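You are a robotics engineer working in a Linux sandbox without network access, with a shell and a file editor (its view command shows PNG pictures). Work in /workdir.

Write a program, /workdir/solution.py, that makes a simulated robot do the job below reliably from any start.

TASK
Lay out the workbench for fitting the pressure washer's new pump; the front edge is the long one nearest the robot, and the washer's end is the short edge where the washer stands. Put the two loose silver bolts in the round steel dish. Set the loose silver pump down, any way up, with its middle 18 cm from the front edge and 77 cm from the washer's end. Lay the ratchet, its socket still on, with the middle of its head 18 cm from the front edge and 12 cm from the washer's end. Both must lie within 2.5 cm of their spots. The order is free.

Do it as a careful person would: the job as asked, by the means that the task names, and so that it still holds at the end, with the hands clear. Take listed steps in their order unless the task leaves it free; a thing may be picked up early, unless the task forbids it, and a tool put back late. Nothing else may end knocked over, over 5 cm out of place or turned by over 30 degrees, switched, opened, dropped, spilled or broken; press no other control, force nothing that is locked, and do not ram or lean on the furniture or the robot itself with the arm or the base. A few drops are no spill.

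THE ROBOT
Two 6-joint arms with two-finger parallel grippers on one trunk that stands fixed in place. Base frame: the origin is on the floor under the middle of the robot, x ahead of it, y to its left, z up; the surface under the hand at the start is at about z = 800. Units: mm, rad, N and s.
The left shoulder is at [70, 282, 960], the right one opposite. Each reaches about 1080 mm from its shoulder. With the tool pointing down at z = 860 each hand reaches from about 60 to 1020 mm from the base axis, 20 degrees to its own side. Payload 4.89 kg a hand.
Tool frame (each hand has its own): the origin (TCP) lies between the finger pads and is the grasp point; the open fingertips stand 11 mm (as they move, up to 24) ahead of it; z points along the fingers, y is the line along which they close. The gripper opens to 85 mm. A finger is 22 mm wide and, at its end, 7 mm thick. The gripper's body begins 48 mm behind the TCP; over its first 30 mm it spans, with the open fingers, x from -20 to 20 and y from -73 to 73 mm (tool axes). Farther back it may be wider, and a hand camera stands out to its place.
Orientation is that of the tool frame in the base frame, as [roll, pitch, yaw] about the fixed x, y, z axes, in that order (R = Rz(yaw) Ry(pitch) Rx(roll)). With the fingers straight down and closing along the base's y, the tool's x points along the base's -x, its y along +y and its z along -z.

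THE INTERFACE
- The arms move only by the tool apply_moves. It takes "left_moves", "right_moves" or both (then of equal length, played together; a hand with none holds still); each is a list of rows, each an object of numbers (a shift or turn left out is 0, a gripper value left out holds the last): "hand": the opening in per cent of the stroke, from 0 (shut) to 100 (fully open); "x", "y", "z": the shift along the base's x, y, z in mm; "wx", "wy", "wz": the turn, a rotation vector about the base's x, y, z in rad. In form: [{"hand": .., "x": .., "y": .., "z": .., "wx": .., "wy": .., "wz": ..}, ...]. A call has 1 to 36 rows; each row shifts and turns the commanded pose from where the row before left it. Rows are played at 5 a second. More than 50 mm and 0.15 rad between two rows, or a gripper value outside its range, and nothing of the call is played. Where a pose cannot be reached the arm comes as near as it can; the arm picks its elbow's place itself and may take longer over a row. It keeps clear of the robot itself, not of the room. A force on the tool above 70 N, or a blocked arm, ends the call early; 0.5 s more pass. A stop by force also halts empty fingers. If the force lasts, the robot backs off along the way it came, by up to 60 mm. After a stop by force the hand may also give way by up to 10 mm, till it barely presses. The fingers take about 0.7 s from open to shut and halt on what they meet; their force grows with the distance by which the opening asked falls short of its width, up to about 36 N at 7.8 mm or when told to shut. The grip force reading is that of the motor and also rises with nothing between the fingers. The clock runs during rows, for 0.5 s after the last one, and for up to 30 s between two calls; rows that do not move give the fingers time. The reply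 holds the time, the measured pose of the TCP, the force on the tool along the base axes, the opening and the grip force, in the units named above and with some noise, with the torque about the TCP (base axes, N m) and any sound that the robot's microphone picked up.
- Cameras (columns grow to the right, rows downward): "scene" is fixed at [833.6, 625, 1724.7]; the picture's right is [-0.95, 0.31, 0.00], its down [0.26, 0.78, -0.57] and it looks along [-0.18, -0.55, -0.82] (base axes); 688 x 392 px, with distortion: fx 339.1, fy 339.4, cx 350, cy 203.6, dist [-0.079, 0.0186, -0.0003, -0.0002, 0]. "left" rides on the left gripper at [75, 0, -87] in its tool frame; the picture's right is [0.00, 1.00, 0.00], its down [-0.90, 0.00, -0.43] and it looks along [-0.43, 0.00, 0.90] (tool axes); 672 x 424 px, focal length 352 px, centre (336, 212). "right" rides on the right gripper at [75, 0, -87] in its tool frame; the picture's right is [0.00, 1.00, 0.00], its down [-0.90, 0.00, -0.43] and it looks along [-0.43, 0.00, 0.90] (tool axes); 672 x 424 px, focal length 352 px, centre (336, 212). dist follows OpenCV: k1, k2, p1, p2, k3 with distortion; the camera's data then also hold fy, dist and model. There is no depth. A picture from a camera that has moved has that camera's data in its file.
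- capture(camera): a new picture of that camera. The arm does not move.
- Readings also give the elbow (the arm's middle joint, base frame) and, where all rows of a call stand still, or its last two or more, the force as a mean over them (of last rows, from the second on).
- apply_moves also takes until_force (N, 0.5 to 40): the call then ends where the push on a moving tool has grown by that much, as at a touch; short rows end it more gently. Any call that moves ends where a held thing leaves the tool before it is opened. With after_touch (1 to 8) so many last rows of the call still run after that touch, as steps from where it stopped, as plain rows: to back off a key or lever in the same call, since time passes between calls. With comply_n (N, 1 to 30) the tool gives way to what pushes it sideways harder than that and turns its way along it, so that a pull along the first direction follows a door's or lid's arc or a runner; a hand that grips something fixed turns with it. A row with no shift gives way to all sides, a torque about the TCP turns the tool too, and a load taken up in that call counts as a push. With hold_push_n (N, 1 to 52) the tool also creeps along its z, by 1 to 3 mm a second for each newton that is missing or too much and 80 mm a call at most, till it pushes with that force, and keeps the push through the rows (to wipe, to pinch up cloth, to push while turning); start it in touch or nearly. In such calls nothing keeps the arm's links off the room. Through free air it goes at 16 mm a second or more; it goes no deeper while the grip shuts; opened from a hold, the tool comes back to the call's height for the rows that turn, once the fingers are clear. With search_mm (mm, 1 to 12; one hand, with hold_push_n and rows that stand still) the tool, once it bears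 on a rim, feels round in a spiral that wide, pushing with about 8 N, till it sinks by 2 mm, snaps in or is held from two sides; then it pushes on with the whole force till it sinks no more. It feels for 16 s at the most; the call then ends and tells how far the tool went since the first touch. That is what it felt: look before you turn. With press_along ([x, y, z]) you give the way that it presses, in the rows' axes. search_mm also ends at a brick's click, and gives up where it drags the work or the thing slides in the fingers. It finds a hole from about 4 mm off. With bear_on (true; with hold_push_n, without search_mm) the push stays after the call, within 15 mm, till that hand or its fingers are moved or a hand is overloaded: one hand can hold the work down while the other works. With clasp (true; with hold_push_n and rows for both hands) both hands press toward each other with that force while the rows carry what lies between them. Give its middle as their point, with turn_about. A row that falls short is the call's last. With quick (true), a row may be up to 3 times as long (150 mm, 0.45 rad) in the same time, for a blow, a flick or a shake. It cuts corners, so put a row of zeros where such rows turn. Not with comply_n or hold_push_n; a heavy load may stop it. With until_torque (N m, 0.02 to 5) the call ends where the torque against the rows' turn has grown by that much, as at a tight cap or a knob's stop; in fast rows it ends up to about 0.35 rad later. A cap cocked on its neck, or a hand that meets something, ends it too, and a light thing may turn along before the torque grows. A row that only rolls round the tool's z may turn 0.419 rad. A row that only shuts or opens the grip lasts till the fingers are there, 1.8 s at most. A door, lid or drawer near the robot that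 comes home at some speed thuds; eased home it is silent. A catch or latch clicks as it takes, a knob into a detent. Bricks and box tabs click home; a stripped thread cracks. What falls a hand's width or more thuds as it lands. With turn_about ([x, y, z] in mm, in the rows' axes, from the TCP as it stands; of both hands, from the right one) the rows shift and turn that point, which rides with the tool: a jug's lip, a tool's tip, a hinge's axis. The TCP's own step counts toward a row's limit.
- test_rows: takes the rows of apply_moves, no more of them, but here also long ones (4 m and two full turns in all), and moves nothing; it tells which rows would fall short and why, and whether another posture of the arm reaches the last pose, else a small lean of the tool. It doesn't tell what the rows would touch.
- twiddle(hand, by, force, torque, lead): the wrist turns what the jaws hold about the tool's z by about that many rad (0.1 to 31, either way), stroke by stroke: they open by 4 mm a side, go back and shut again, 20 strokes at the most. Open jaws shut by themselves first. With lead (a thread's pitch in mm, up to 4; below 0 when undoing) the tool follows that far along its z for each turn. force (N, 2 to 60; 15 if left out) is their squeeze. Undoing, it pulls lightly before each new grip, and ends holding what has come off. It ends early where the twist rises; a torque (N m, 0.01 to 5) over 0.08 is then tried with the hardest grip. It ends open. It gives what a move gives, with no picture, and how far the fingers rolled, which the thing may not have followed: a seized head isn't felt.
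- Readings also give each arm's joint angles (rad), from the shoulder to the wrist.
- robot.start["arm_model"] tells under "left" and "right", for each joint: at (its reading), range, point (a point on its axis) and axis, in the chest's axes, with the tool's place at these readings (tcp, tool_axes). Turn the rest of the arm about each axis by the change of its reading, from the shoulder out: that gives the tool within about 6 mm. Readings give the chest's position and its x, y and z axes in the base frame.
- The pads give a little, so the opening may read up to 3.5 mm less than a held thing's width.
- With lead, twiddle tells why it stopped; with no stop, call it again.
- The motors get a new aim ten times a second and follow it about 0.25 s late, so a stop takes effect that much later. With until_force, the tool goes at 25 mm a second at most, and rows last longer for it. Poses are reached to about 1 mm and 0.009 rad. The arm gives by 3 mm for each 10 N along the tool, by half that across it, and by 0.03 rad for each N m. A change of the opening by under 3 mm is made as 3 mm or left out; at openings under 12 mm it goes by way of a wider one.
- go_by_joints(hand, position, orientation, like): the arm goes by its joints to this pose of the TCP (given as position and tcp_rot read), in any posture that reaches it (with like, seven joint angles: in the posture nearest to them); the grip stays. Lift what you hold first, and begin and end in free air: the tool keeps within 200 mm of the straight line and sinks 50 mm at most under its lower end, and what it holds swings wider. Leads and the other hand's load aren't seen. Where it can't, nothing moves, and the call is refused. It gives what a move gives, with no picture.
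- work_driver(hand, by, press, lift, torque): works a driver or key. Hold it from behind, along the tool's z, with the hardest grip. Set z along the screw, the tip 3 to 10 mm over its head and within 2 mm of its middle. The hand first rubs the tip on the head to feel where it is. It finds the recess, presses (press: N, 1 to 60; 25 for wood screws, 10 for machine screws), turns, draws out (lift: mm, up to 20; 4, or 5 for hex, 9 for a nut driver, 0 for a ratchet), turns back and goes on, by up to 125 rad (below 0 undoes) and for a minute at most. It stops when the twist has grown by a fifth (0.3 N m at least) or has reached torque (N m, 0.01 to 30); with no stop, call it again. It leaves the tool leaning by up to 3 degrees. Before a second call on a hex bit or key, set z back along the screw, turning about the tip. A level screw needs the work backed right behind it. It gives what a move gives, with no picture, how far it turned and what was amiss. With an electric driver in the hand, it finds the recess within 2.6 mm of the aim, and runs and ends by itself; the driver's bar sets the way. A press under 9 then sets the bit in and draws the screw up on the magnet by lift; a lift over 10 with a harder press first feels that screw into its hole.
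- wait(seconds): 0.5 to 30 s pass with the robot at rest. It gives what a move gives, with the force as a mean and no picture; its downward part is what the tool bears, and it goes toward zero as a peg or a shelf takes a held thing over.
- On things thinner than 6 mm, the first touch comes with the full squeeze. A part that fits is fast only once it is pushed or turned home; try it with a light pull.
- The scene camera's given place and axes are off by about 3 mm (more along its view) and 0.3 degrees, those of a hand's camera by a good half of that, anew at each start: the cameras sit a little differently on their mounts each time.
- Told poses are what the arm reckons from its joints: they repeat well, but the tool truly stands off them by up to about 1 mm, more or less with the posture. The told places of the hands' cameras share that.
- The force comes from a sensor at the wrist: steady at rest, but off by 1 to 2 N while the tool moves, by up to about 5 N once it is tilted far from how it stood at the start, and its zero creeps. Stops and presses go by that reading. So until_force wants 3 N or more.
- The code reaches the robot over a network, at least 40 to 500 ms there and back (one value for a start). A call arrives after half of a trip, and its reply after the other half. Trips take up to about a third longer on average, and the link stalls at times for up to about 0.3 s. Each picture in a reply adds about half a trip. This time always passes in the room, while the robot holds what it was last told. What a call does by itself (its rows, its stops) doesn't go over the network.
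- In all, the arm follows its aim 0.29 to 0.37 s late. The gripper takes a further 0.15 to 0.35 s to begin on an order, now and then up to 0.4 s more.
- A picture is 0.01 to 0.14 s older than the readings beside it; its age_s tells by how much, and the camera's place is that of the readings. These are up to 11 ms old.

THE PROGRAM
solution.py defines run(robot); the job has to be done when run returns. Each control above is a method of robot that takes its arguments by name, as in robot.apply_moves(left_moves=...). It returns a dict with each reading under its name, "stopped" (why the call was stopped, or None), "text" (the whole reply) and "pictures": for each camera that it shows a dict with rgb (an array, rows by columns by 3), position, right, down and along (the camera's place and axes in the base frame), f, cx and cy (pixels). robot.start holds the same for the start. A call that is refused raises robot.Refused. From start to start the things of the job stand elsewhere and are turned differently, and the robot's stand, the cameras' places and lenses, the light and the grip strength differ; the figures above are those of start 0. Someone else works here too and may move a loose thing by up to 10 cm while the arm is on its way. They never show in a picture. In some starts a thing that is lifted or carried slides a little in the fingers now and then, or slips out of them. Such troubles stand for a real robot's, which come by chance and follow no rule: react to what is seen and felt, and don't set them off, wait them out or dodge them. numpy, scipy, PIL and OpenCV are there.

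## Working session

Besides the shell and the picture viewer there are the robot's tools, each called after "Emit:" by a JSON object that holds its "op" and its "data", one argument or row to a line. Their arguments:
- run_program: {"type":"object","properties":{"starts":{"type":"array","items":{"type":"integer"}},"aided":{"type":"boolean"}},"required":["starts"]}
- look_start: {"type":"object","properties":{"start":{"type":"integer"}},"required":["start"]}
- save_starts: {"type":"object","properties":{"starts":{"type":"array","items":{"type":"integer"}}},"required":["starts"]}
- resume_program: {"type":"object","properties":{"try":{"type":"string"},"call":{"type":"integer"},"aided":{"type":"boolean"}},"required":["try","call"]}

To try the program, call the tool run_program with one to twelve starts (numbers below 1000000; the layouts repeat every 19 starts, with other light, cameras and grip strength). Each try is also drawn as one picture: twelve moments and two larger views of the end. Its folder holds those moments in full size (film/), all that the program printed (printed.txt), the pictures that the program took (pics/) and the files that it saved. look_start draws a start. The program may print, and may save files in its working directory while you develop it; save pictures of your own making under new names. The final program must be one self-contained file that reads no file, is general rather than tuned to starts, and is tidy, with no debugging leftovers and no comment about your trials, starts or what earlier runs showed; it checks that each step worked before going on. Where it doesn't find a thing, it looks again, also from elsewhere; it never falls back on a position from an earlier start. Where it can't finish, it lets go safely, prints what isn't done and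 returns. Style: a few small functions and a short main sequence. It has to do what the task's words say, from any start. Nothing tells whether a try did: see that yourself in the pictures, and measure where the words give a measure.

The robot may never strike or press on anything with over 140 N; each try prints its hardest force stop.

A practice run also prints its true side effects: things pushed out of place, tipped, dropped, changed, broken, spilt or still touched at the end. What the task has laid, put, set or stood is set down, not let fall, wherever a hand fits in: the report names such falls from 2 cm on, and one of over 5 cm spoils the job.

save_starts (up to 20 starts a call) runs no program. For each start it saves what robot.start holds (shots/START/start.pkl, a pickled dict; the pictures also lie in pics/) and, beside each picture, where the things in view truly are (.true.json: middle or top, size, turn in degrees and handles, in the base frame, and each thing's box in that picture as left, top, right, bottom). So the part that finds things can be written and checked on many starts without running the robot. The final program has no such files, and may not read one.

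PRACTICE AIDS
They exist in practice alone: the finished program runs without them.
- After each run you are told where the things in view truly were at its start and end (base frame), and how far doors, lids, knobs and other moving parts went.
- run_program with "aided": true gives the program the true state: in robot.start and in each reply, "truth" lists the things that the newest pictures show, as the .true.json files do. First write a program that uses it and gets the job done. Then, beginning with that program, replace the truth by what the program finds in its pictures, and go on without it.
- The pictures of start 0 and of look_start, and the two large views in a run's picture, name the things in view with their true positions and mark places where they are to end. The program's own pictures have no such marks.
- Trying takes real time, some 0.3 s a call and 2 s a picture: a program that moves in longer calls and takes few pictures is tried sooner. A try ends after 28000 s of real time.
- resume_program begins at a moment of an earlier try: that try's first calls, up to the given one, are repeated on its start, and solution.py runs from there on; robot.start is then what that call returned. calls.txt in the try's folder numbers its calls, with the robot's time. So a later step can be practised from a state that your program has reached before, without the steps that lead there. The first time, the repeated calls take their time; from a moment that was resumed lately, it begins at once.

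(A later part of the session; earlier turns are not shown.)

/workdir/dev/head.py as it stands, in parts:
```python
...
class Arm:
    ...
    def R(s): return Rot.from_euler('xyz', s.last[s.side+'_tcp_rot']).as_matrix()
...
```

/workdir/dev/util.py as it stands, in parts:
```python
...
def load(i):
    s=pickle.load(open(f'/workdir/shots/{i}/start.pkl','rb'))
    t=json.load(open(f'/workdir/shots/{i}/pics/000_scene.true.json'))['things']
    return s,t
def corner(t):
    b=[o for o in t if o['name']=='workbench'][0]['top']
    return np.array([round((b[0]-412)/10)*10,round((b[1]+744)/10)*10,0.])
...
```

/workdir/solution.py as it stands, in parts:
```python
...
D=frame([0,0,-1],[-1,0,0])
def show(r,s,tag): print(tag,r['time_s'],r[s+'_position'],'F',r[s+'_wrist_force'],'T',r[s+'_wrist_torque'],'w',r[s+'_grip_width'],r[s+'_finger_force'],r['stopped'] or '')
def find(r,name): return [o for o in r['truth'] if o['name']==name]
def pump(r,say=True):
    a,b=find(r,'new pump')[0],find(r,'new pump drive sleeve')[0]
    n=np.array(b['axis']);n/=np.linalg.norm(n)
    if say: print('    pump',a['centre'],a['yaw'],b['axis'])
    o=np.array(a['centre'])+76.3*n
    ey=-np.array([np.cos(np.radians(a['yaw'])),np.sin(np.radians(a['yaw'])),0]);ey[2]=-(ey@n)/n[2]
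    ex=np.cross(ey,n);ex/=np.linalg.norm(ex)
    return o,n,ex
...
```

View /workdir/dev/v.png

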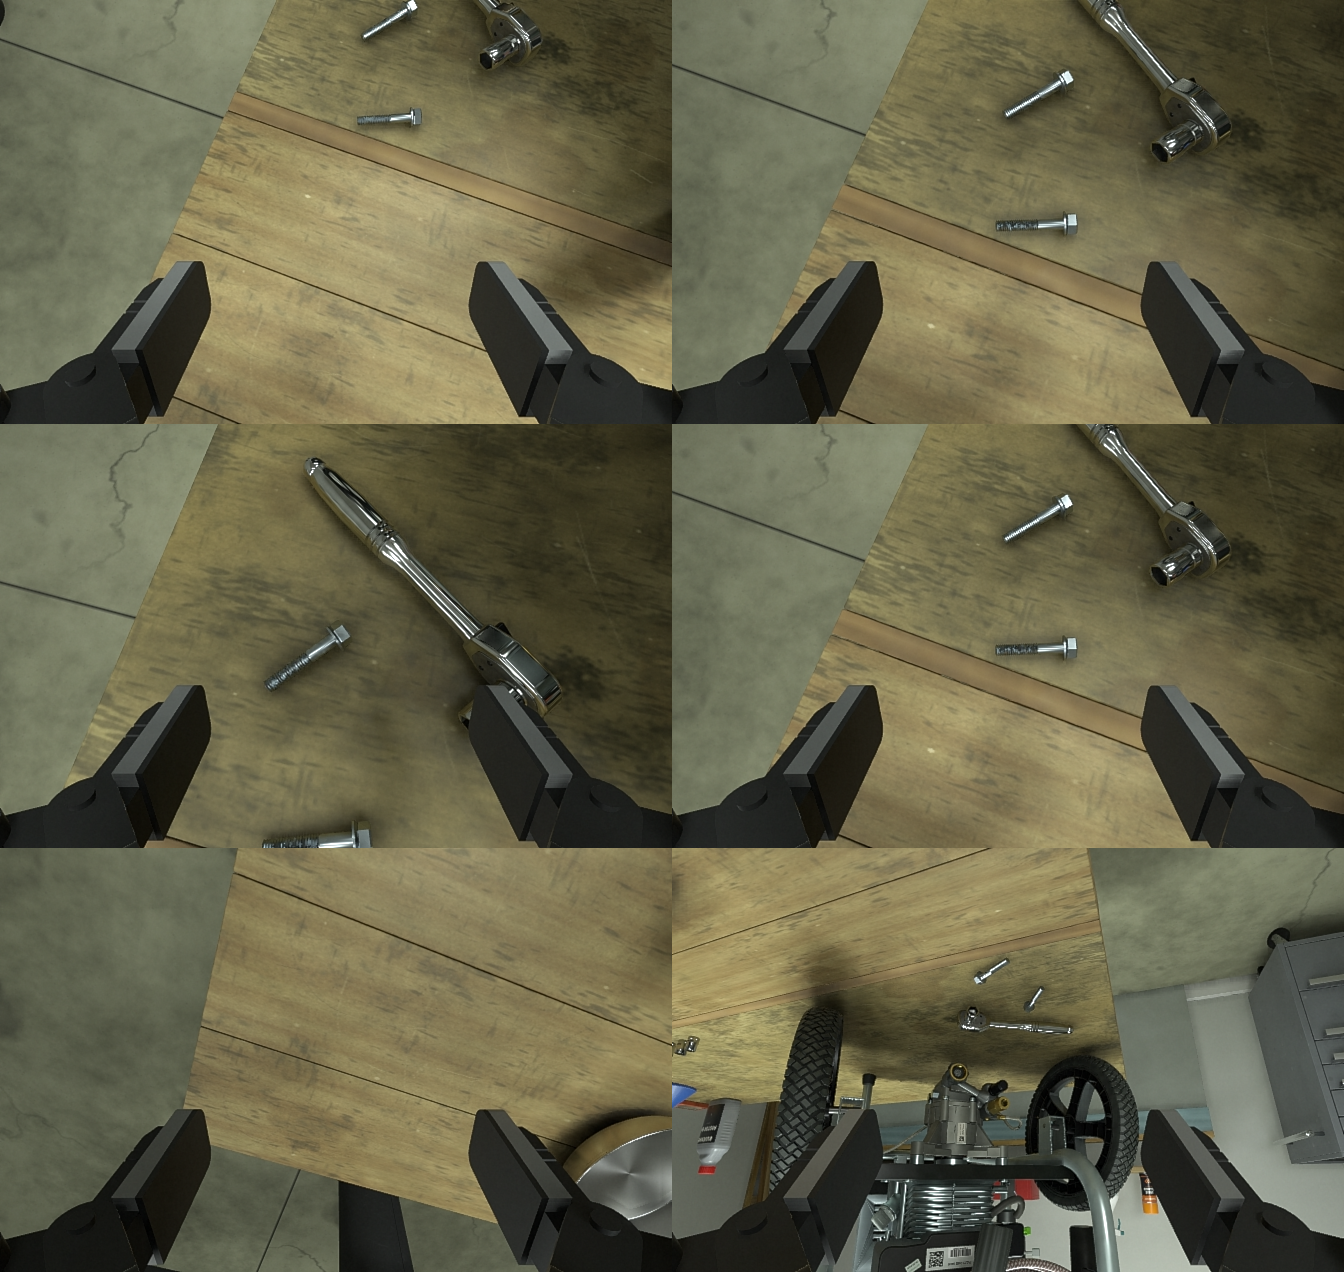

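```bash
cd /workdir; cat > dev/a.py <<'E'
import sys; sys.path.insert(0,'dev')
from util import *
from scipy.spatial.transform import Rotation as Rot
np.set_printoptions(precision=2,suppress=True,linewidth=200)
for i in range(19):
    s,t=load(i); out=[]
    for side in('left','right'):
        p=s['pictures'][side]; R=Rot.from_euler('xyz',s[side+'_tcp_rot']).as_matrix()
        out+=[R.T@(np.array(p['position'])-s[side+'_position']),R.T@p['along'],round(p['f']),p['cx'],p['cy'],p['rgb'].shape[:2],'dist' in p]
    print(i,corner(t)[:2],*out[:7],out[9],np.round(s['left_position']),np.round(s['right_position']),np.round(s['chest position']))
E
python3 dev/a.py
```

```text
0 [470. 470.] [ 75.2  -0.2 -86.3] [-0.43 -0.    0.9 ] 352 336.0 212.0 (424, 672) False 352 [ 532.  320. 1119.] [ 525. -196. 1120.] [  0.   0. 960.]
1 [470. 420.] [ 74.9   -0.22 -86.4 ] [-0.43 -0.    0.9 ] 352 336.0 212.0 (424, 672) False 352 [ 525.  197. 1118.] [ 574. -269. 1126.] [  0.  -0. 960.]
2 [470. 420.] [ 74.8    0.09 -86.2 ] [-0.43  0.    0.9 ] 352 336.0 212.0 (424, 672) False 352 [ 576.  280. 1091.] [ 536. -163. 1056.] [  0.  -0. 960.]
3 [470. 420.] [ 75.     0.37 -86.6 ] [-0.43 -0.    0.9 ] 352 336.0 212.0 (424, 672) False 352 [ 603.  321. 1059.] [ 530. -182. 1157.] [  0.   0. 960.]
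4 [470. 420.] [ 74.9    0.15 -86.6 ] [-0.43  0.    0.9 ] 352 336.0 212.0 (424, 672) False 352 [ 524.  197. 1096.] [ 504. -246. 1074.] [ -0.   0. 960.]
5 [520. 470.] [ 75.3   -0.17 -86.2 ] [-0.43 -0.    0.9 ] 352 336.0 212.0 (424, 672) False 352 [ 684.  333. 1068.] [ 572. -203. 1126.] [ -0.   0. 960.]
6 [420. 470.] [ 75.27   0.09 -86.05] [-0.43  0.    0.9 ] 352 336.0 212.0 (424, 672) False 352 [ 571.  370. 1083.] [ 546. -126. 1128.] [  0.  -0. 960.]
7 [470. 420.] [ 75.4   -0.21 -85.8 ] [-0.43 -0.    0.9 ] 352 336.0 212.0 (424, 672) False 352 [ 505.  244. 1113.] [ 610. -238. 1088.] [ -0.  -0. 960.]
8 [470. 470.] [ 75.1    0.02 -86.5 ] [-0.43 -0.    0.9 ] 352 336.0 212.0 (424, 672) False 352 [ 621.  282. 1074.] [ 622. -262. 1107.] [ -0.   0. 960.]
9 [470. 370.] [ 75.   -0.3 -86.8] [-0.43 -0.    0.9 ] 352 336.0 212.0 (424, 672) False 352 [ 521.  207. 1125.] [ 555. -351. 1112.] [ -0.  -0. 960.]
10 [420. 470.] [ 74.8   -0.25 -86.5 ] [-0.43  0.    0.9 ] 352 336.0 212.0 (424, 672) False 352 [ 686.  388. 1065.] [ 538. -154. 1133.] [ -0.  -0. 960.]
11 [420. 370.] [ 75.1    0.13 -86.5 ] [-0.43  0.    0.9 ] 352 336.0 212.0 (424, 672) False 352 [ 609.  234. 1098.] [ 535. -332. 1155.] [  0.   0. 960.]
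12 [470. 420.] [ 74.93   0.23 -87.05] [-0.43 -0.    0.9 ] 352 336.0 212.0 (424, 672) False 352 [ 653.  313. 1053.] [ 522. -204. 1090.] [ -0.   0. 960.]
13 [420. 370.] [ 74.9   -0.22 -86.5 ] [-0.43 -0.    0.9 ] 352 336.0 212.0 (424, 672) False 352 [ 543.  138. 1058.] [ 488. -276. 1121.] [ -0.   0. 960.]
14 [470. 520.] [ 75.13  -0.33 -86.35] [-0.43 -0.    0.9 ] 352 336.0 212.0 (424, 672) False 352 [ 508.  317. 1086.] [ 569. -192. 1080.] [  0.   0. 960.]
15 [420. 370.] [ 75.1    0.02 -86.8 ] [-0.43 -0.    0.9 ] 352 336.0 212.0 (424, 672) False 352 [ 538.  156. 1074.] [ 673. -316. 1081.] [  0.   0. 960.]
16 [470. 420.] [ 74.53   0.19 -86.45] [-0.43  0.    0.9 ] 352 336.0 212.0 (424, 672) False 352 [ 512.  229. 1139.] [ 520. -209. 1155.] [ -0.  -0. 960.]
17 [420. 370.] [ 74.97  -0.19 -86.45] [-0.43 -0.    0.9 ] 352 336.0 212.0 (424, 672) False 352 [ 661.  239. 1078.] [ 604. -408. 1159.] [  0.  -0. 960.]
18 [470. 420.] [ 75.3    0.21 -86.7 ] [-0.43  0.    0.9 ] 352 336.0 212.0 (424, 672) False 352 [ 502.  250. 1097.] [ 510. -233. 1113.] [ -0.  -0. 960.]
```

```bash
cd /workdir; cat > dev/plan0.py <<'E'
import numpy as np, itertools
from scipy.spatial.transform import Rotation
np.set_printoptions(precision=1,suppress=True,linewidth=200)
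UP=np.array([0,0,1.])
def unit(v): return v/np.linalg.norm(v)
def heading(a): return np.array([np.cos(np.radians(a)),np.sin(np.radians(a)),0.])
def frame(z,x):
    z=unit(z); y=unit(np.cross(z,x)); return np.c_[np.cross(y,z),y,z]
BOX=np.array([((-41,-760,0),(15,-448,306)),((422,-760,0),(478,-448,306)),((10,-700,195),(430,-505,600)),((10,-520,195),(55,-450,600)),((380,-520,195),(425,-450,600)),((60,-520,335),(400,-435,600)),((195,-475,300),(245,-425,440)),((165,-700,50),(300,-548,195))],float)
HAND=np.array([(0,0,0,22),(0,35,-55,22),(0,-35,-55,22),(0,0,-95,45),(75,0,-95,33),(0,0,-140,45),(0,0,-190,45),(0,0,-242,48),(0,0,-270,45)],float)
def arm(p,R):
    W=p-242*R[:,2]; d=W[:2]-[60,420]; r=np.hypot(*d)
    phi=np.degrees(np.arctan2(d[1],d[0])+np.arcsin(134/r)); n=heading(phi+90)
    k=unit(np.cross(R[:,2],n)); k*=np.sign(k@heading(phi))
    w1=W-100*k; end=w1+134*n
    S=np.r_[np.c_[p+HAND[:,:3]@R.T,HAND[:,3]],[[*q,48] for q in (W-50*k,w1,w1+65*n,end)]]
    return S,np.linalg.norm(end-[60,420,960])
def clear(S,c):
    a=S[:,:3]-[*c,800]; q=np.c_[(a[:,0]+a[:,1])/2**.5,(a[:,1]-a[:,0])/2**.5,a[:,2]]
    g=np.linalg.norm(np.maximum(0,np.maximum(BOX[:,0]-q[:,None],q[:,None]-BOX[:,1])),axis=2)-S[:,3:]
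    i=np.unravel_index(g.argmin(),g.shape)
    return min(g.min(),(q[3:,2]-S[3:,3]).min()+10),i
def plan(p,az,c,twists=(0,)):
    out=[]
    for lean,la,m,flip in itertools.product(range(0,50,5),range(-90,91,10),twists,(0,180)):
        z=heading(la)*np.sin(np.radians(lean))-UP*np.cos(np.radians(lean))
        R=frame(z,heading(az+m+flip)); psi=(az+m+flip)%360
        if not 20<=psi<=340: continue
        S,reach=arm(p,R); g,i=clear(S,c); slope=abs(np.degrees(np.arcsin(R[2,1])))
        if reach>800: continue
        out.append((max(0,30-g)*1.5+.3*lean+slope+.5*abs(m),lean,la,m,psi,round(slope),round(g),round(reach),tuple(map(int,i))))
    out.sort(); return out[0]
for c in((420,370),(520,470),(470,520),(420,470)):
    print(c)
    for name,a,b,z,az,tw in(('b1',374,-129,22,110,(0,)),('b2',458,-100,22,146,(0,)),('r',519,-159,20,54,range(-30,31,5))):
        print(' ',name,plan(np.array([c[0]+a,c[1]+b,800.+z]),az,c,tw))
E
python3 dev/plan0.py
```

```text
(420, 370)
  b1 (np.float64(1.5000000000000009), 5, -70, 0, 110, 0, 47, 640, (8, 6))
  b2 (np.float64(3.7046995952896693), 10, -30, 0, 326, 1, 32, 687, (8, 6))
  r (np.float64(26.043186244314672), 25, -80, 0, 54, 19, 33, 761, (1, 7))
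(520, 470)
  b1 (np.float64(1.5000000000000009), 5, -70, 0, 110, 0, 47, 725, (8, 6))
  b2 (np.float64(3.7046995952896693), 10, -30, 0, 326, 1, 32, 778, (8, 6))
  r (np.float64(34.50933751397441), 30, 10, 0, 234, 22, 28, 773, (8, 6))
(470, 520)
  b1 (np.float64(1.5000000000000009), 5, -70, 0, 110, 0, 47, 673, (8, 6))
  b2 (np.float64(3.7046995952896693), 10, -30, 0, 326, 1, 32, 727, (8, 6))
  r (np.float64(28.635832343550536), 25, -70, 0, 54, 21, 35, 788, (1, 7))
(420, 470)
  b1 (np.float64(1.5000000000000009), 5, -70, 0, 110, 0, 47, 625, (8, 6))
  b2 (np.float64(3.7046995952896693), 10, -30, 0, 326, 1, 32, 677, (8, 6))
  r (np.float64(26.043186244314672), 25, -80, 0, 54, 19, 33, 755, (1, 7))
```

```bash
mkdir -p /workdir/dev/parts; cd /workdir/dev/parts; cat > 1_head.py <<'E'
"""Lay out the workbench: the pump and the ratchet on their spots, the bolts in the dish.

Lengths are in mm, angles in degrees. A pose is the vector [x, y, z, lean x, lean y,
azimuth]: the TCP, the lean of the fingers from straight down, and the side of the hand
on which its camera stands. Bench coordinates are (from the front edge, from the washer's
end, above the top).
"""
from itertools import product

import cv2
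import numpy as np
from scipy.optimize import least_squares
from scipy.spatial.transform import Rotation

BENCH_Z = 800.0
PUMP_SPOT = (180, 770, 0)
RATCHET_SPOT = (180, 120, 0)
NEAR_ENOUGH = 14
ATTEMPTS = 5
UP = np.array([0.0, 0.0, 1.0])
BOTH = ("left", "right")


class Setback(Exception):
    """A step did not work out; the job is looked at afresh."""


# ---------------------------------------------------------------- geometry

def unit(v):
    return v / np.linalg.norm(v)


def heading(angle):
    return np.array([np.cos(np.radians(angle)), np.sin(np.radians(angle)), 0.0])


def bearing(v):
    return np.degrees(np.arctan2(v[1], v[0])) % 360


def turned(v, angle, axis=UP):
    return Rotation.from_rotvec(axis * angle, degrees=True).apply(v)


def leaning(lean):
    return Rotation.from_rotvec([lean[1], -lean[0], 0], degrees=True).as_matrix()


def axes_of(pose):
    """The tool's x, y and z axes as columns."""
    return leaning(pose[3:5]) @ np.c_[heading(pose[5]), heading(pose[5] - 90), -UP]


def pose_of(point, fingers, camera_side):
    lean = heading(bearing(fingers))[:2] * np.degrees(np.arccos(min(1, -fingers[2])))
    return np.r_[point, lean, bearing(leaning(lean).T @ camera_side)]


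def shifted(pose, shift):
    return pose + np.r_[shift, 0, 0, 0]


def drawn_back(pose, distance):
    return shifted(pose, -distance * axes_of(pose)[:, 2])


def path(start, goal, step):
    """Poses from start to goal, eased at both ends; step is the longest shift between two."""
    change = goal - start
    rows = 1.5 * max(np.linalg.norm(change[:3]) / step, np.linalg.norm(change[3:]) / 6.5)
    t = np.linspace(0, 1, int(rows) + 2)
    return start + np.outer(3 * t ** 2 - 2 * t ** 3, change)


def rows_of(poses):
    rows = []
    for a, b in zip(poses, poses[1:]):
        turn = Rotation.from_matrix(axes_of(b) @ axes_of(a).T).as_rotvec()
        rows.append(dict(zip(("x", "y", "z", "wx", "wy", "wz"), map(float, [*(b - a)[:3], *turn]))))
    return rows


E
cat > 2_arms.py <<'E'
# ---------------------------------------------------------------- arms

# The washer stands across the bench's corner. Its outline, as boxes (low and high corner)
# in the axes: along its axle, out of its front, up; from the bench's corner.
WASHER = np.array([
    [(-41, -760, 0), (15, -448, 306)], [(422, -760, 0), (478, -448, 306)],       # wheels
    [(10, -700, 195), (430, -505, 600)], [(165, -700, 50), (300, -548, 195)],    # engine, pump
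    [(10, -520, 195), (55, -450, 600)], [(380, -520, 195), (425, -450, 600)],    # handle
    [(60, -520, 335), (400, -435, 600)], [(195, -475, 300), (245, -425, 440)],   # hose
], float)
# Balls (x, y, z, radius) that cover the fingers, the gripper, its camera and the wrist.
HAND = np.array([(0, 0, 0, 22), (0, 35, -55, 22), (0, -35, -55, 22), (0, 0, -95, 45),
                 (75, 0, -95, 33), (0, 0, -140, 45), (0, 0, -190, 45), (0, 0, -255, 52)], float)
LEFT_BASE = np.array([60.0, 420.0, 960.0])
FINGERTIP = 23


def left_arm(pose):
    """Balls that cover the left hand and wrist, and how much farther the arm could stretch."""
    axes = axes_of(pose)
    wrist = pose[:3] - 242 * axes[:, 2]
    radius = max(135, np.linalg.norm((wrist - LEFT_BASE)[:2]))
    plane = bearing(wrist - LEFT_BASE) + np.degrees(np.arcsin(134 / radius))
    outward = heading(plane + 90)
    joint = wrist - 100 * unit(np.cross(axes[:, 2], outward))
    forearm_end = joint + 134 * outward
    links = [wrist, (wrist + joint) / 2, joint, (joint + forearm_end) / 2, forearm_end]
    centres = np.r_[pose[:3] + HAND[:, :3] @ axes.T, links]
    return centres, np.r_[HAND[:, 3], [48] * 5], 817 - np.linalg.norm(forearm_end - LEFT_BASE)


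class Cell:
    """The robot, and what has been seen of the room so far."""

    def __init__(self, robot):
        self.robot, self.state = robot, robot.start
        self.corner = self.front = self.pump = self.dish = None

    def spot(self, place):
        """Base coordinates of a place given in bench coordinates."""
        return self.corner + np.c_[heading(self.front), heading(self.front - 90), UP] @ place

    def place(self, points):
        """Bench coordinates of points given in base coordinates."""
        return turned(points - self.corner, -self.front) * (1, -1, 1)

    def pose(self, side):
        axes = Rotation.from_euler("xyz", self.state[side + "_tcp_rot"]).as_matrix()
        return pose_of(self.state[side + "_position"], axes[:, 2], axes[:, 0])

    def width(self, side):
        return self.state[side + "_grip_width"]

    def picture(self, side):
        return self.robot.capture(camera=side)["pictures"][side]

    def play(self, rows, **options):
        """Play rows for one or both hands; tell whether a touch that was asked for ended them."""
        for first in range(0, max(map(len, rows.values())), 36):
            moves = {side + "_moves": part[first:first + 36] for side, part in rows.items()}
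            self.state = self.robot.apply_moves(**moves, **options)
            stopped = self.state["stopped"]
            if stopped and "as was asked" not in stopped:
                raise Setback(stopped)
            if stopped:
                return True
        return False

    def grip(self, opening, *sides):
        self.play({side: [{"hand": opening / 0.85}, {}, {}] for side in sides})

    def shift(self, shift, step, *sides):
        rows = rows_of(path(np.zeros(6), shifted(np.zeros(6), shift), step))
        self.play({side: rows + [{}, {}] for side in sides})

    def move(self, side, goal, step=40):
        for _ in range(3):
            self.play({side: rows_of(path(self.pose(side), goal, step)) + [{}]})
            if np.abs(self.pose(side) - goal).max() < 1.5:
                return
        if np.abs(self.pose(side) - goal).max() > 5:
            raise Setback(f"the {side} hand fell short of a pose")

    def feel(self, side, goal, step, force):
        """Creep toward a pose; tell whether the hand touched something on the way."""
        start = self.pose(side)
        count = int(np.linalg.norm((goal - start)[:3]) / step) + 2
        return self.play({side: rows_of(np.linspace(start, goal, count))}, until_force=force)

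    def room(self, pose):
        """The room that the left arm has in a pose: to the washer, bench, pump and its limits."""
        centres, radii, stretch = left_arm(pose)
        local = turned(centres - self.corner, -self.front - 45)[:, None]
        outside = np.maximum(0, np.maximum(WASHER[:, 0] - local, local - WASHER[:, 1]))
        gaps = np.linalg.norm(outside, axis=2).min(axis=1)
        gaps[3:] = np.minimum(gaps[3:], centres[3:, 2] - BENCH_Z + 10)
        if self.pump is not None:
            gaps = np.minimum(gaps, np.linalg.norm(centres - self.pump.middle, axis=1) - 125)
        return min((gaps - radii).min(), stretch + 10, 2 * (175 - abs(pose[5] - 180)))

    def first_with_room(self, poses):
        rooms = []
        for pose in poses:
            rooms.append(self.room(pose))
            if rooms[-1] >= 28:
                return pose
        if max(rooms) < 3:
            raise Setback("the hand has no room there")
        return poses[int(np.argmax(rooms))]

    def travel(self, goal):
        """Take the left hand to a pose, by way of the open part of the bench if need be."""
        start, door = self.pose("left"), self.spot((190, 150, 230))
        needed = min(25, self.room(start) - 3, self.room(goal) - 3)
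        routes = ([goal], [np.r_[door, goal[3:]], goal], [np.r_[door, start[3:]], goal],
                  [np.r_[door, start[3:]], np.r_[door, goal[3:]], goal])
        for route in routes:
            legs = zip([start] + route, route)
            if all(self.room(pose) >= needed for a, b in legs for pose in path(a, b, 20)):
                break
        for pose in route:
            self.move("left", pose)


E
cat > 4_jobs.py <<'E'
# ---------------------------------------------------------------- looking

CAMERA = np.array([75.0, 0.0, -87.0])
SIGHT = unit(np.array([-0.56, 0.0, 0.83]))    # a line of sight that passes well clear of the fingers
SMALL_THING_VIEWS = [(450, 140), (250, 140), (380, 260), (540, 130), (200, 330), (90, 130),
                     (420, 60), (130, 520)]


def view_of(target, distance, attitude):
    axes = axes_of(np.r_[target, attitude])
    return np.r_[target - axes @ (CAMERA + distance * SIGHT), attitude]


def look_with_left(cell, target):
    """A picture of a point on the bench, from as straight above as there is room for."""
    views = [view_of(target, distance, np.r_[lean * heading(side)[:2], side])
             for lean, side, distance in product(range(35, 65, 5), (20, 35, 335, 320), (250, 220))]
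    cell.travel(cell.first_with_room(views))
    return cell.picture("left")


def look_with_right(cell, target, lean=(0, 0)):
    goal = view_of(target, 330, np.r_[lean, 180])
    goal[2] = max(goal[2], BENCH_Z + 230)
    cell.move("right", goal)
    return cell.picture("right")


def search(cell, find, last_seen=None):
    """Look over the bench with the left camera, place by place, till the thing is found."""
    targets = [cell.spot((*place, 0)) for place in SMALL_THING_VIEWS]
    for target in targets if last_seen is None else [last_seen] + targets:
        thing = find(cell, look_with_left(cell, target))
        if thing is not None:
            return thing
    return None


def stand_by(cell):
    cell.travel(np.r_[cell.spot((190, 150, 260)), 0, 0, 120])


def survey_bench(cell):
    for ahead, aside in ((0, 0), (-40, 40), (30, -40)):
        cell.move("left", np.array([570 + ahead, 300 + aside, 1090, -20, 0, 180]))
        cell.move("right", np.array([590 + ahead, -200 + aside, 1100, -20, 0, 180]))
        found = find_bench(cell.picture("left"), cell.picture("right"))
        if found is not None:
            cell.corner, cell.front = found
            return
    raise Setback("the bench's corner was not found")


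# ---------------------------------------------------------------- the pump

def locate_pump(cell):
    targets = [cell.spot((150, along, 140)) for along in (600, 760, 480)]
    for target in targets if cell.pump is None else [cell.pump.top] + targets:
        cell.pump = find_pump(look_with_right(cell, target, (-15, 0)))
        if cell.pump is not None:
            return cell.pump
    raise Setback("the pump was not found")


def ear_grips(pump):
    """The pump is too heavy for one hand's friction, so each hand takes an ear of its flange."""
    ears = sorted(pump.ears, key=lambda ear: (bearing(ear) - 60) % 360)
    grips = {}
    for side, ear, camera in (("left", ears[0], 1), ("right", ears[2], -1)):
        fingers = unit(-pump.axis - 0.21 * ear)
        grips[side] = pose_of(pump.top + 77 * ear - 6 * pump.axis, fingers, camera * ear)
    return grips


def take_pump(cell):
    """Hover over the ears till the pump is seen to be under the hands, then grip it."""
    for _ in range(3):
        grips = ear_grips(cell.pump)
        cell.move("right", drawn_back(grips["right"], 80))
        cell.travel(shifted(drawn_back(grips["left"], 80), 40 * UP))
        cell.move("left", drawn_back(grips["left"], 80))
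        seen = find_pump(cell.picture("right"))
        if seen is None:
            raise Setback("the pump is no longer under the hands")
        moved, cell.pump = np.linalg.norm(seen.top - cell.pump.top), seen
        if moved < 10:
            break
        cell.shift(40 * UP, 20, *BOTH)
    else:
        raise Setback("the pump does not stay put")
    cell.grip(70, *BOTH)
    for side, grip in ear_grips(cell.pump).items():
        cell.move(side, drawn_back(grip, 45))
        if cell.feel(side, grip, 5, 8):
            raise Setback("a finger met the pump")
    cell.grip(0, *BOTH)
    if not all(22 < cell.width(side) < 48 for side in BOTH):
        raise Setback("the hands missed the pump's ears")


def load(cell):
    return -sum(cell.state[side + "_wrist_force"][2] for side in BOTH)


def set_pump_down(cell, empty):
    for _ in range(12):
        if load(cell) - empty < 5:
            break
        cell.shift(-2.5 * UP, 3, *BOTH)


def lay_pump(cell):
    """Move the pump to its spot; true if it is found lying there already."""
    stand_by(cell)
    goal = cell.spot(PUMP_SPOT)
    if np.linalg.norm((locate_pump(cell).middle - goal)[:2]) < NEAR_ENOUGH:
        return True
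    take_pump(cell)
    empty = load(cell)
    cell.shift(18 * UP, 3, *BOTH)
    if load(cell) - empty < 12:
        raise Setback("the pump did not come up")
    way = (goal - cell.pump.middle) * (1, 1, 0)
    cell.shift(way, 12, *BOTH)
    cell.pump = cell.pump._replace(top=cell.pump.top + way, middle=cell.pump.middle + way)
    set_pump_down(cell, empty)
    let_go(cell)
    return False


# ---------------------------------------------------------------- the small things

def grips_on(point, direction):
    """Poses that take a lying rod across its length, the most level and upright ones first."""
    ranked = []
    for lean, toward, way in product(range(0, 50, 5), range(0, 360, 10), (1, -1)):
        fingers = heading(toward) * np.sin(np.radians(lean)) - UP * np.cos(np.radians(lean))
        closing = unit(np.cross(fingers, way * direction))
        pose = pose_of(point - FINGERTIP * fingers, fingers, np.cross(closing, fingers))
        ranked.append((0.3 * lean + 60 * abs(closing[2]) + abs(pose[5] - 120) / 100, pose))
    return [pose for _, pose in sorted(ranked, key=lambda entry: entry[0])]


def pick_up(cell, thing, find, widths):
    """Take a bolt or the ratchet in the left hand; returns the thing as last seen."""
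    for _ in range(3):
        grip = cell.first_with_room(grips_on(thing.grip, thing.direction))
        cell.travel(drawn_back(grip, 60))
        seen = find(cell, cell.picture("left"), thing.grip)
        if seen is None:
            raise Setback("the thing is no longer under the hand")
        if np.linalg.norm(seen.grip - thing.grip) < 8 and abs(seen.direction @ thing.direction) > 0.98:
            break
        thing = seen
    else:
        raise Setback("the thing does not stay put")
    cell.grip(widths[1] + 10, "left")
    cell.feel("left", drawn_back(grip, 6), 5, 6) or cell.feel("left", drawn_back(grip, -20), 1.5, 5)
    if cell.pose("left")[2] > grip[2] + 3:
        raise Setback("a finger met something above the bench")
    cell.shift(2 * UP, 2, "left")
    cell.grip(0, "left")
    check_hold(cell, widths)
    return thing


def check_hold(cell, widths):
    if not widths[0] < cell.width("left") < widths[1]:
        raise Setback("the left hand does not hold the thing")


def put_down(cell, lowest, widths):
    """Lower the held thing till it rests, and let go of it."""
    check_hold(cell, widths)
    goal = cell.pose("left")
    goal[2] = lowest
    cell.feel("left", goal, 2.5, 5)
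    let_go(cell)


def let_go(cell):
    """Ease the fingers open and draw the hands that were at work up and clear."""
    sides = [side for side in BOTH if cell.width(side) < 80]
    if sides:
        cell.grip(min(85, max(map(cell.width, sides)) + (14 if len(sides) == 1 else 35)), *sides)
        cell.shift(3 * UP, 3, *sides)
        for side in sides:
            cell.move(side, drawn_back(cell.pose(side), 75), 20)
        cell.grip(85, *sides)


def locate_dish(cell):
    targets = [cell.spot((110, along, 40)) for along in (400, 300, 520)]
    for target in targets if cell.dish is None else [cell.dish] + targets:
        cell.dish = find_dish(look_with_right(cell, target, (-30, 35)))
        if cell.dish is not None:
            return cell.dish
    raise Setback("the dish was not found")


def dish_bolt(cell):
    """Put one more bolt in the dish; true if both are seen in it already."""
    stand_by(cell)
    count = count_bolts(cell, look_with_left(cell, locate_dish(cell)))
    if count == 2:
        return True
    bolt = search(cell, find_bolt)
    if bolt is None:
        raise Setback("no loose bolt was found")
    pick_up(cell, bolt, find_bolt, BOLT_WIDTHS)
    held = cell.pose("left")
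    cell.shift(20 * UP, 10, "left")
    lean = held[3:5] * min(1, 15 / np.linalg.norm(held[3:5]))
    over = np.r_[0, 0, held[2] + 55, lean, held[5]]
    beside = turned(np.array([0, 18 - 36 * count, 0]), held[5])
    over[:2] = (cell.dish + 150 * unit((held[:3] - cell.dish) * (1, 1, 0)))[:2]
    cell.move("left", shifted(over, -35 * UP), 25)
    cell.move("left", over, 25)
    for _ in range(3):
        dish = cell.dish
        over[:2] = (dish + beside - FINGERTIP * axes_of(over)[:, 2])[:2]
        cell.move("left", over, 25)
        if np.linalg.norm(locate_dish(cell) - dish) < 10:
            break
    put_down(cell, held[2] - 6, BOLT_WIDTHS)
    return False


def lay_ratchet(cell):
    """Move the ratchet to its spot; true if it is found lying there already."""
    goal = cell.spot(RATCHET_SPOT)
    ratchet = search(cell, find_ratchet, cell.ratchet)
    if ratchet is None:
        raise Setback("the ratchet was not found")
    if np.linalg.norm((ratchet.head - goal)[:2]) < NEAR_ENOUGH:
        return True
    ratchet = pick_up(cell, ratchet, find_ratchet, RATCHET_WIDTHS)
    held, poses = cell.pose("left"), []
    for turn in sorted(range(-180, 180, 5), key=abs):
        tail = cell.place(goal + 180 * turned(ratchet.direction, turn))
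        if tail[0] > 30 and 40 < tail[1] < 200:
            tcp = goal + turned(held[:3] - ratchet.head, turn)
            poses.append(np.r_[tcp[:2], held[2] + 18, turned(np.r_[held[3:5], 0], turn)[:2], held[5] + turn])
    cell.shift(18 * UP, 6, "left")
    cell.move("left", cell.first_with_room(poses), 20)
    cell.ratchet = goal + 60 * heading(cell.front)
    put_down(cell, held[2] - 8, RATCHET_WIDTHS)
    return False


# ---------------------------------------------------------------- main sequence

def carry_out(cell, job):
    for _ in range(ATTEMPTS):
        try:
            if job(cell):
                return True
        except (Setback, cell.robot.Refused) as trouble:
            print(f"{job.__name__}: {trouble}")
            let_go(cell)
    return False


def run(robot):
    cell = Cell(robot)
    cell.ratchet = None
    survey_bench(cell)
    for job in (lay_pump, dish_bolt, lay_ratchet):
        print(job.__name__, carry_out(cell, job), cell.state["time_s"])
E
cat > 3_truth.py <<'E'
from collections import namedtuple
import pickle
Pump = namedtuple("Pump", "top axis ears middle")
Rod = namedtuple("Rod", "grip direction head")
BOLT_WIDTHS = (3, 18)
RATCHET_WIDTHS = (9, 21)
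def T(p,name): return [o for o in p['truth'] if o['name']==name]
def find_bench(l,r):
    b=(T(l,'workbench')+T(r,'workbench')+T(START,'workbench'))[0]['top']
    return np.array([round((b[0]-412)/10)*10,round((b[1]+744)/10)*10,800.]),0.
def find_pump(p):
    if not T(p,'new pump') or not T(p,'new pump drive sleeve'): return None
    a,b=T(p,'new pump')[0],T(p,'new pump drive sleeve')[0]
    n=unit(np.array(b['axis'])); o=np.array(a['centre'])+76.3*n
    ey=-heading(a['yaw']);ey[2]=-(ey@n)/n[2]; ex=unit(np.cross(ey,n))
    return Pump(o,n,[turned(ex,k,n) for k in(0,126.7,-126.7)],np.array(a['centre'],float))
def find_dish(p):
    d=T(p,'steel parts dish')
    return np.r_[d[0]['centre'][:2],800.] if d else None
def bolts(p): return [(np.array(o['centre'],float),unit(np.array(o['axis'])*(1,1,0)) if 'axis' in o else heading(o['yaw'])) for o in T(p,'pump bolt')]
def count_bolts(cell,p): return sum(np.linalg.norm((c-cell.dish)[:2])<70 for c,d in bolts(p))
def find_bolt(cell,p,near=None):
    B=[(c,d) for c,d in bolts(p) if np.linalg.norm((c-cell.dish)[:2])>70]
    if not B: return None
    c,d=min(B,key=lambda b:b[0][0] if near is None else np.linalg.norm(b[0]-near))
    return Rod(c-3*d*BSIGN,d,c)
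BSIGN=1
def find_ratchet(cell,p,near=None):
    if not T(p,'ratchet'): return None
    o=T(p,'ratchet')[0]; c=np.array(o['centre'],float); d=heading(o['yaw'])
    if T(p,'socket'):
        s=np.array(T(p,'socket')[0]['centre'])-c
        if s@d>0: d=-d
    c=c-8*turned(d,90); c[2]=814
    return Rod(c-14*d,d,c-78*d)


E
cat > 9_dev.py <<'E'


_run=run
def run(robot):
    global START
    START=robot.start
    n=[0]
    def picture(self,side):
        import sys
        r=self.robot.capture(camera=side); p=r['pictures'][side]; p['truth']=r.get('truth',[])
        f=sys._getframe(1); who=f.f_code.co_name
        if who.startswith('look_with'): who=f.f_back.f_code.co_name
        p['corner']=self.corner; p['front']=self.front
        pickle.dump(p,open('v%02d_%s_%s.pkl'%(n[0],side[0],who),'wb')); n[0]+=1
        return p
    Cell.picture=picture
    _play=Cell.play
    def play(self,rows,**kw):
        import sys
        try: return _play(self,rows,**kw)
        finally:
            s=self.state; f=sys._getframe(1)
            LOG.write('%6.1f %-6s %-14s'%(s['time_s'],f.f_code.co_name,f.f_back.f_code.co_name)+' | '.join('%s %s F%s T%s w%.1f'%(k[0],np.round(self.pose(k),1),np.round(s[k+'_wrist_force'],1),np.round(s[k+'_wrist_torque'],2),s[k+'_grip_width']) for k in rows)+' '+(s['stopped'] or '')[:40]+'\n'); LOG.flush()
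    Cell.play=play
    np.set_printoptions(suppress=True,linewidth=250)
    LOG=open('log.txt','w')
    _run(robot)
E
cd /workdir; cat dev/parts/{1_head,2_arms,3_truth,4_jobs,9_dev}.py > solution.py; python3 -c "
import sys;sys.path.insert(0,'dev')
from util import *
s,t=load(4)
for o in t: print(o)
import solution
"
```

```text
{'name': 'pump bolt', 'centre': [845.0, 287.0, 806.0], 'size': [17.0, 17.0, 54.0], 'yaw': -138.0, 'tilt': 84, 'foot_top_z': [793.0, 819.0], 'box': [290, 313, 300, 334]}
{'name': 'steel parts dish', 'centre': [577.0, 18.0, 821.0], 'size': [150.0, 146.0, 42.0], 'yaw': -11.0, 'tilt': 0, 'foot_top_z': [800.0, 842.0], 'box': [370, 207, 424, 255]}
{'name': 'pump bolt', 'centre': [932.0, 317.0, 806.0], 'size': [17.0, 17.0, 54.0], 'yaw': 30.0, 'tilt': 84, 'foot_top_z': [793.0, 819.0], 'box': [251, 325, 269, 343]}
{'name': 'new pump', 'centre': [596.0, -222.0, 869.0], 'size': [173.0, 212.0, 153.0], 'yaw': -86.0, 'tilt': 10, 'foot_top_z': [773.0, 966.0], 'box': [353, 117, 426, 184]}
{'name': 'workbench', 'top': [882.0, -324.0, 800.0], 'size': [1473.0, 815.0], 'yaw': -90.0}
{'name': 'ratchet', 'centre': [990.0, 274.0, 813.0], 'size': [198.0, 33.0, 29.0], 'yaw': -126.0, 'tilt': 90, 'foot_top_z': [792.0, 834.0], 'box': [209, 286, 266, 347]}
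{'name': 'new pump drive sleeve', 'centre': [599.0, -213.0, 921.0], 'moves': 'turns', 'axis': [0.07, 0.16, 0.99], 'pivot': [600.0, -213.0, 924.0], 'now': 35.0, 'shut_open': [0.0, 360.0], 'box': [383, 138, 394, 148]}
{'name': 'new pump soap barb', 'centre': [564.0, -145.0, 855.0], 'moves': 'slides', 'axis': [-0.07, 0.99, -0.15], 'now': 0.0, 'shut_open': [0.0, 0.0]}
{'name': 'new pump inlet nut', 'centre': [508.0, -260.0, 820.0], 'handles': [[508.0, -260.0, 820.0]], 'moves': 'turns', 'axis': [1.0, 0.06, -0.08], 'pivot': [509.0, -260.0, 819.0], 'now': 18.7, 'shut_open': [0.0, 360.0], 'box': [412, 152, 419, 165]}
{'name': 'hose coupler', 'centre': [943.0, 246.0, 1169.0], 'size': [40.0, 39.0, 127.0], 'yaw': -135.0, 'tilt': 13, 'foot_top_z': [1103.0, 1236.0], 'box': [221, 212, 242, 262]}
{'name': 'right washer wheel', 'centre': [885.0, -14.0, 953.0], 'moves': 'turns', 'axis': [-0.7, -0.71, 0.02], 'pivot': [885.0, -14.0, 953.0], 'now': 0.0, 'shut_open': [0.0, 360.0], 'box': [252, 144, 327, 243]}
```

```bash
cd /workdir; python3 - <<'E'
f='dev/parts/3_truth.py'; s=open(f).read()
s=s.replace("""unit(np.array(o['axis'])*(1,1,0)) if 'axis' in o else heading(o['yaw']))""","""heading(290 if o['yaw']<-60 else 326))""")
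s=s.replace("""d=heading(o['yaw'])
    if T(p,'socket'):
        s=np.array(T(p,'socket')[0]['centre'])-c
        if s@d>0: d=-d
""","""d=-heading(o['yaw'])
""")
open(f,'w').write(s)
E
cat dev/parts/{1_head,2_arms,3_truth,4_jobs,9_dev}.py > solution.py; python3 -c "import solution"
```

```text
(no output)
```

Emit:
{"op": "run_program", "data": {
  "starts": [4],
  "aided": true
}}

```text
start 4: the program ran to its end; ended at 292 s after 137 calls; force stops 0; side effects: none; picture: runs/008_start4/film.png
truly, at the start (base frame, mm): pump bolt middle [845.0, 287.0, 806.0], turned -138.0 degrees; steel parts dish middle [577.0, 18.0, 821.0], turned -11.0 degrees; pump bolt middle [932.0, 317.0, 806.0], turned 30.0 degrees; new pump middle [596.0, -222.0, 869.0], turned -86.0 degrees; workbench top [882.0, -324.0, 800.0], turned -90.0 degrees; ratchet middle [990.0, 274.0, 813.0], turned -126.0 degrees; new pump drive sleeve middle [599.0, -213.0, 921.0], turned to 35.0 degrees (shut 0.0, open 360.0); new pump soap barb middle [564.0, -145.0, 855.0], slid to 0.0 (shut 0.0, open 0.0); new pump inlet nut middle [508.0, -260.0, 820.0], turned to 18.7 degrees (shut 0.0, open 360.0); hose coupler middle [943.0, 246.0, 1169.0], turned -135.0 degrees; right washer wheel middle [885.0, -14.0, 953.0], turned to 0.0 degrees (shut 0.0, open 360.0)
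truly, at the end (base frame, mm): pump bolt middle [562.0, 10.0, 820.0], turned -140.0 degrees; steel parts dish middle [577.0, 18.0, 821.0], turned -11.0 degrees; pump bolt middle [589.0, 31.0, 820.0], turned 36.0 degrees; new pump middle [651.0, -341.0, 869.0], turned -89.0 degrees; ratchet middle [720.0, 335.0, 813.0], turned -157.0 degrees; ratchet reverse lever middle [670.0, 299.0, 817.0], turned to -25.0 degrees (shut -25.0, open 25.0); socket middle [639.0, 320.0, 817.0], turned -157.0 degrees; new pump drive sleeve middle [655.0, -332.0, 922.0], turned to 35.0 degrees (shut 0.0, open 360.0); hose coupler middle [943.0, 246.0, 1169.0], turned -135.0 degrees; right washer wheel middle [885.0, -14.0, 953.0], turned to 0.0 degrees (shut 0.0, open 360.0); old pump inlet nut middle [1016.0, 153.0, 876.0], turned to -0.0 degrees (shut 0.0, open 360.0); old pump middle [1093.0, 109.0, 937.0], turned -135.0 degrees; fuel tank middle [1020.0, 128.0, 1192.0], slid to -0.0 (shut 0.0, open 0.0)
truly, parts that move: new pump drive sleeve turns from 0 (shut) to 360 (open) degrees: 35 at the start, 35 to 35 on the way, 35 at the end; new pump soap barb slides from 0 (shut) to 0 (open) mm: 0 at the start, 0 to 0 on the way, 0 at the end; new pump inlet nut turns from 0 (shut) to 360 (open) degrees: 18.7 at the start, 18.7 to 31.3 on the way, 31.3 at the end; right washer wheel turns from 0 (shut) to 360 (open) degrees: 0 at the start, 0 to 0 on the way, 0 at the end; fuel tank slides from 0 (shut) to 0 (open) mm: -0 at the start, -0 to -0 on the way, -0 at the end; old pump inlet nut turns from 0 (shut) to 360 (open) degrees: -0 at the start, -0 to -0 on the way, -0 at the end; left washer wheel turns from 0 (shut) to 360 (open) degrees: 0 at the start, 0 to 0 on the way, 0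 at the end; fuel valve turns from -25 (shut) to 25 (open) degrees: -25 at the start, -25 to -25 on the way, -25 at the end
lay_pump True 118.2
dish_bolt True 244.7
lay_ratchet True 291.4
```

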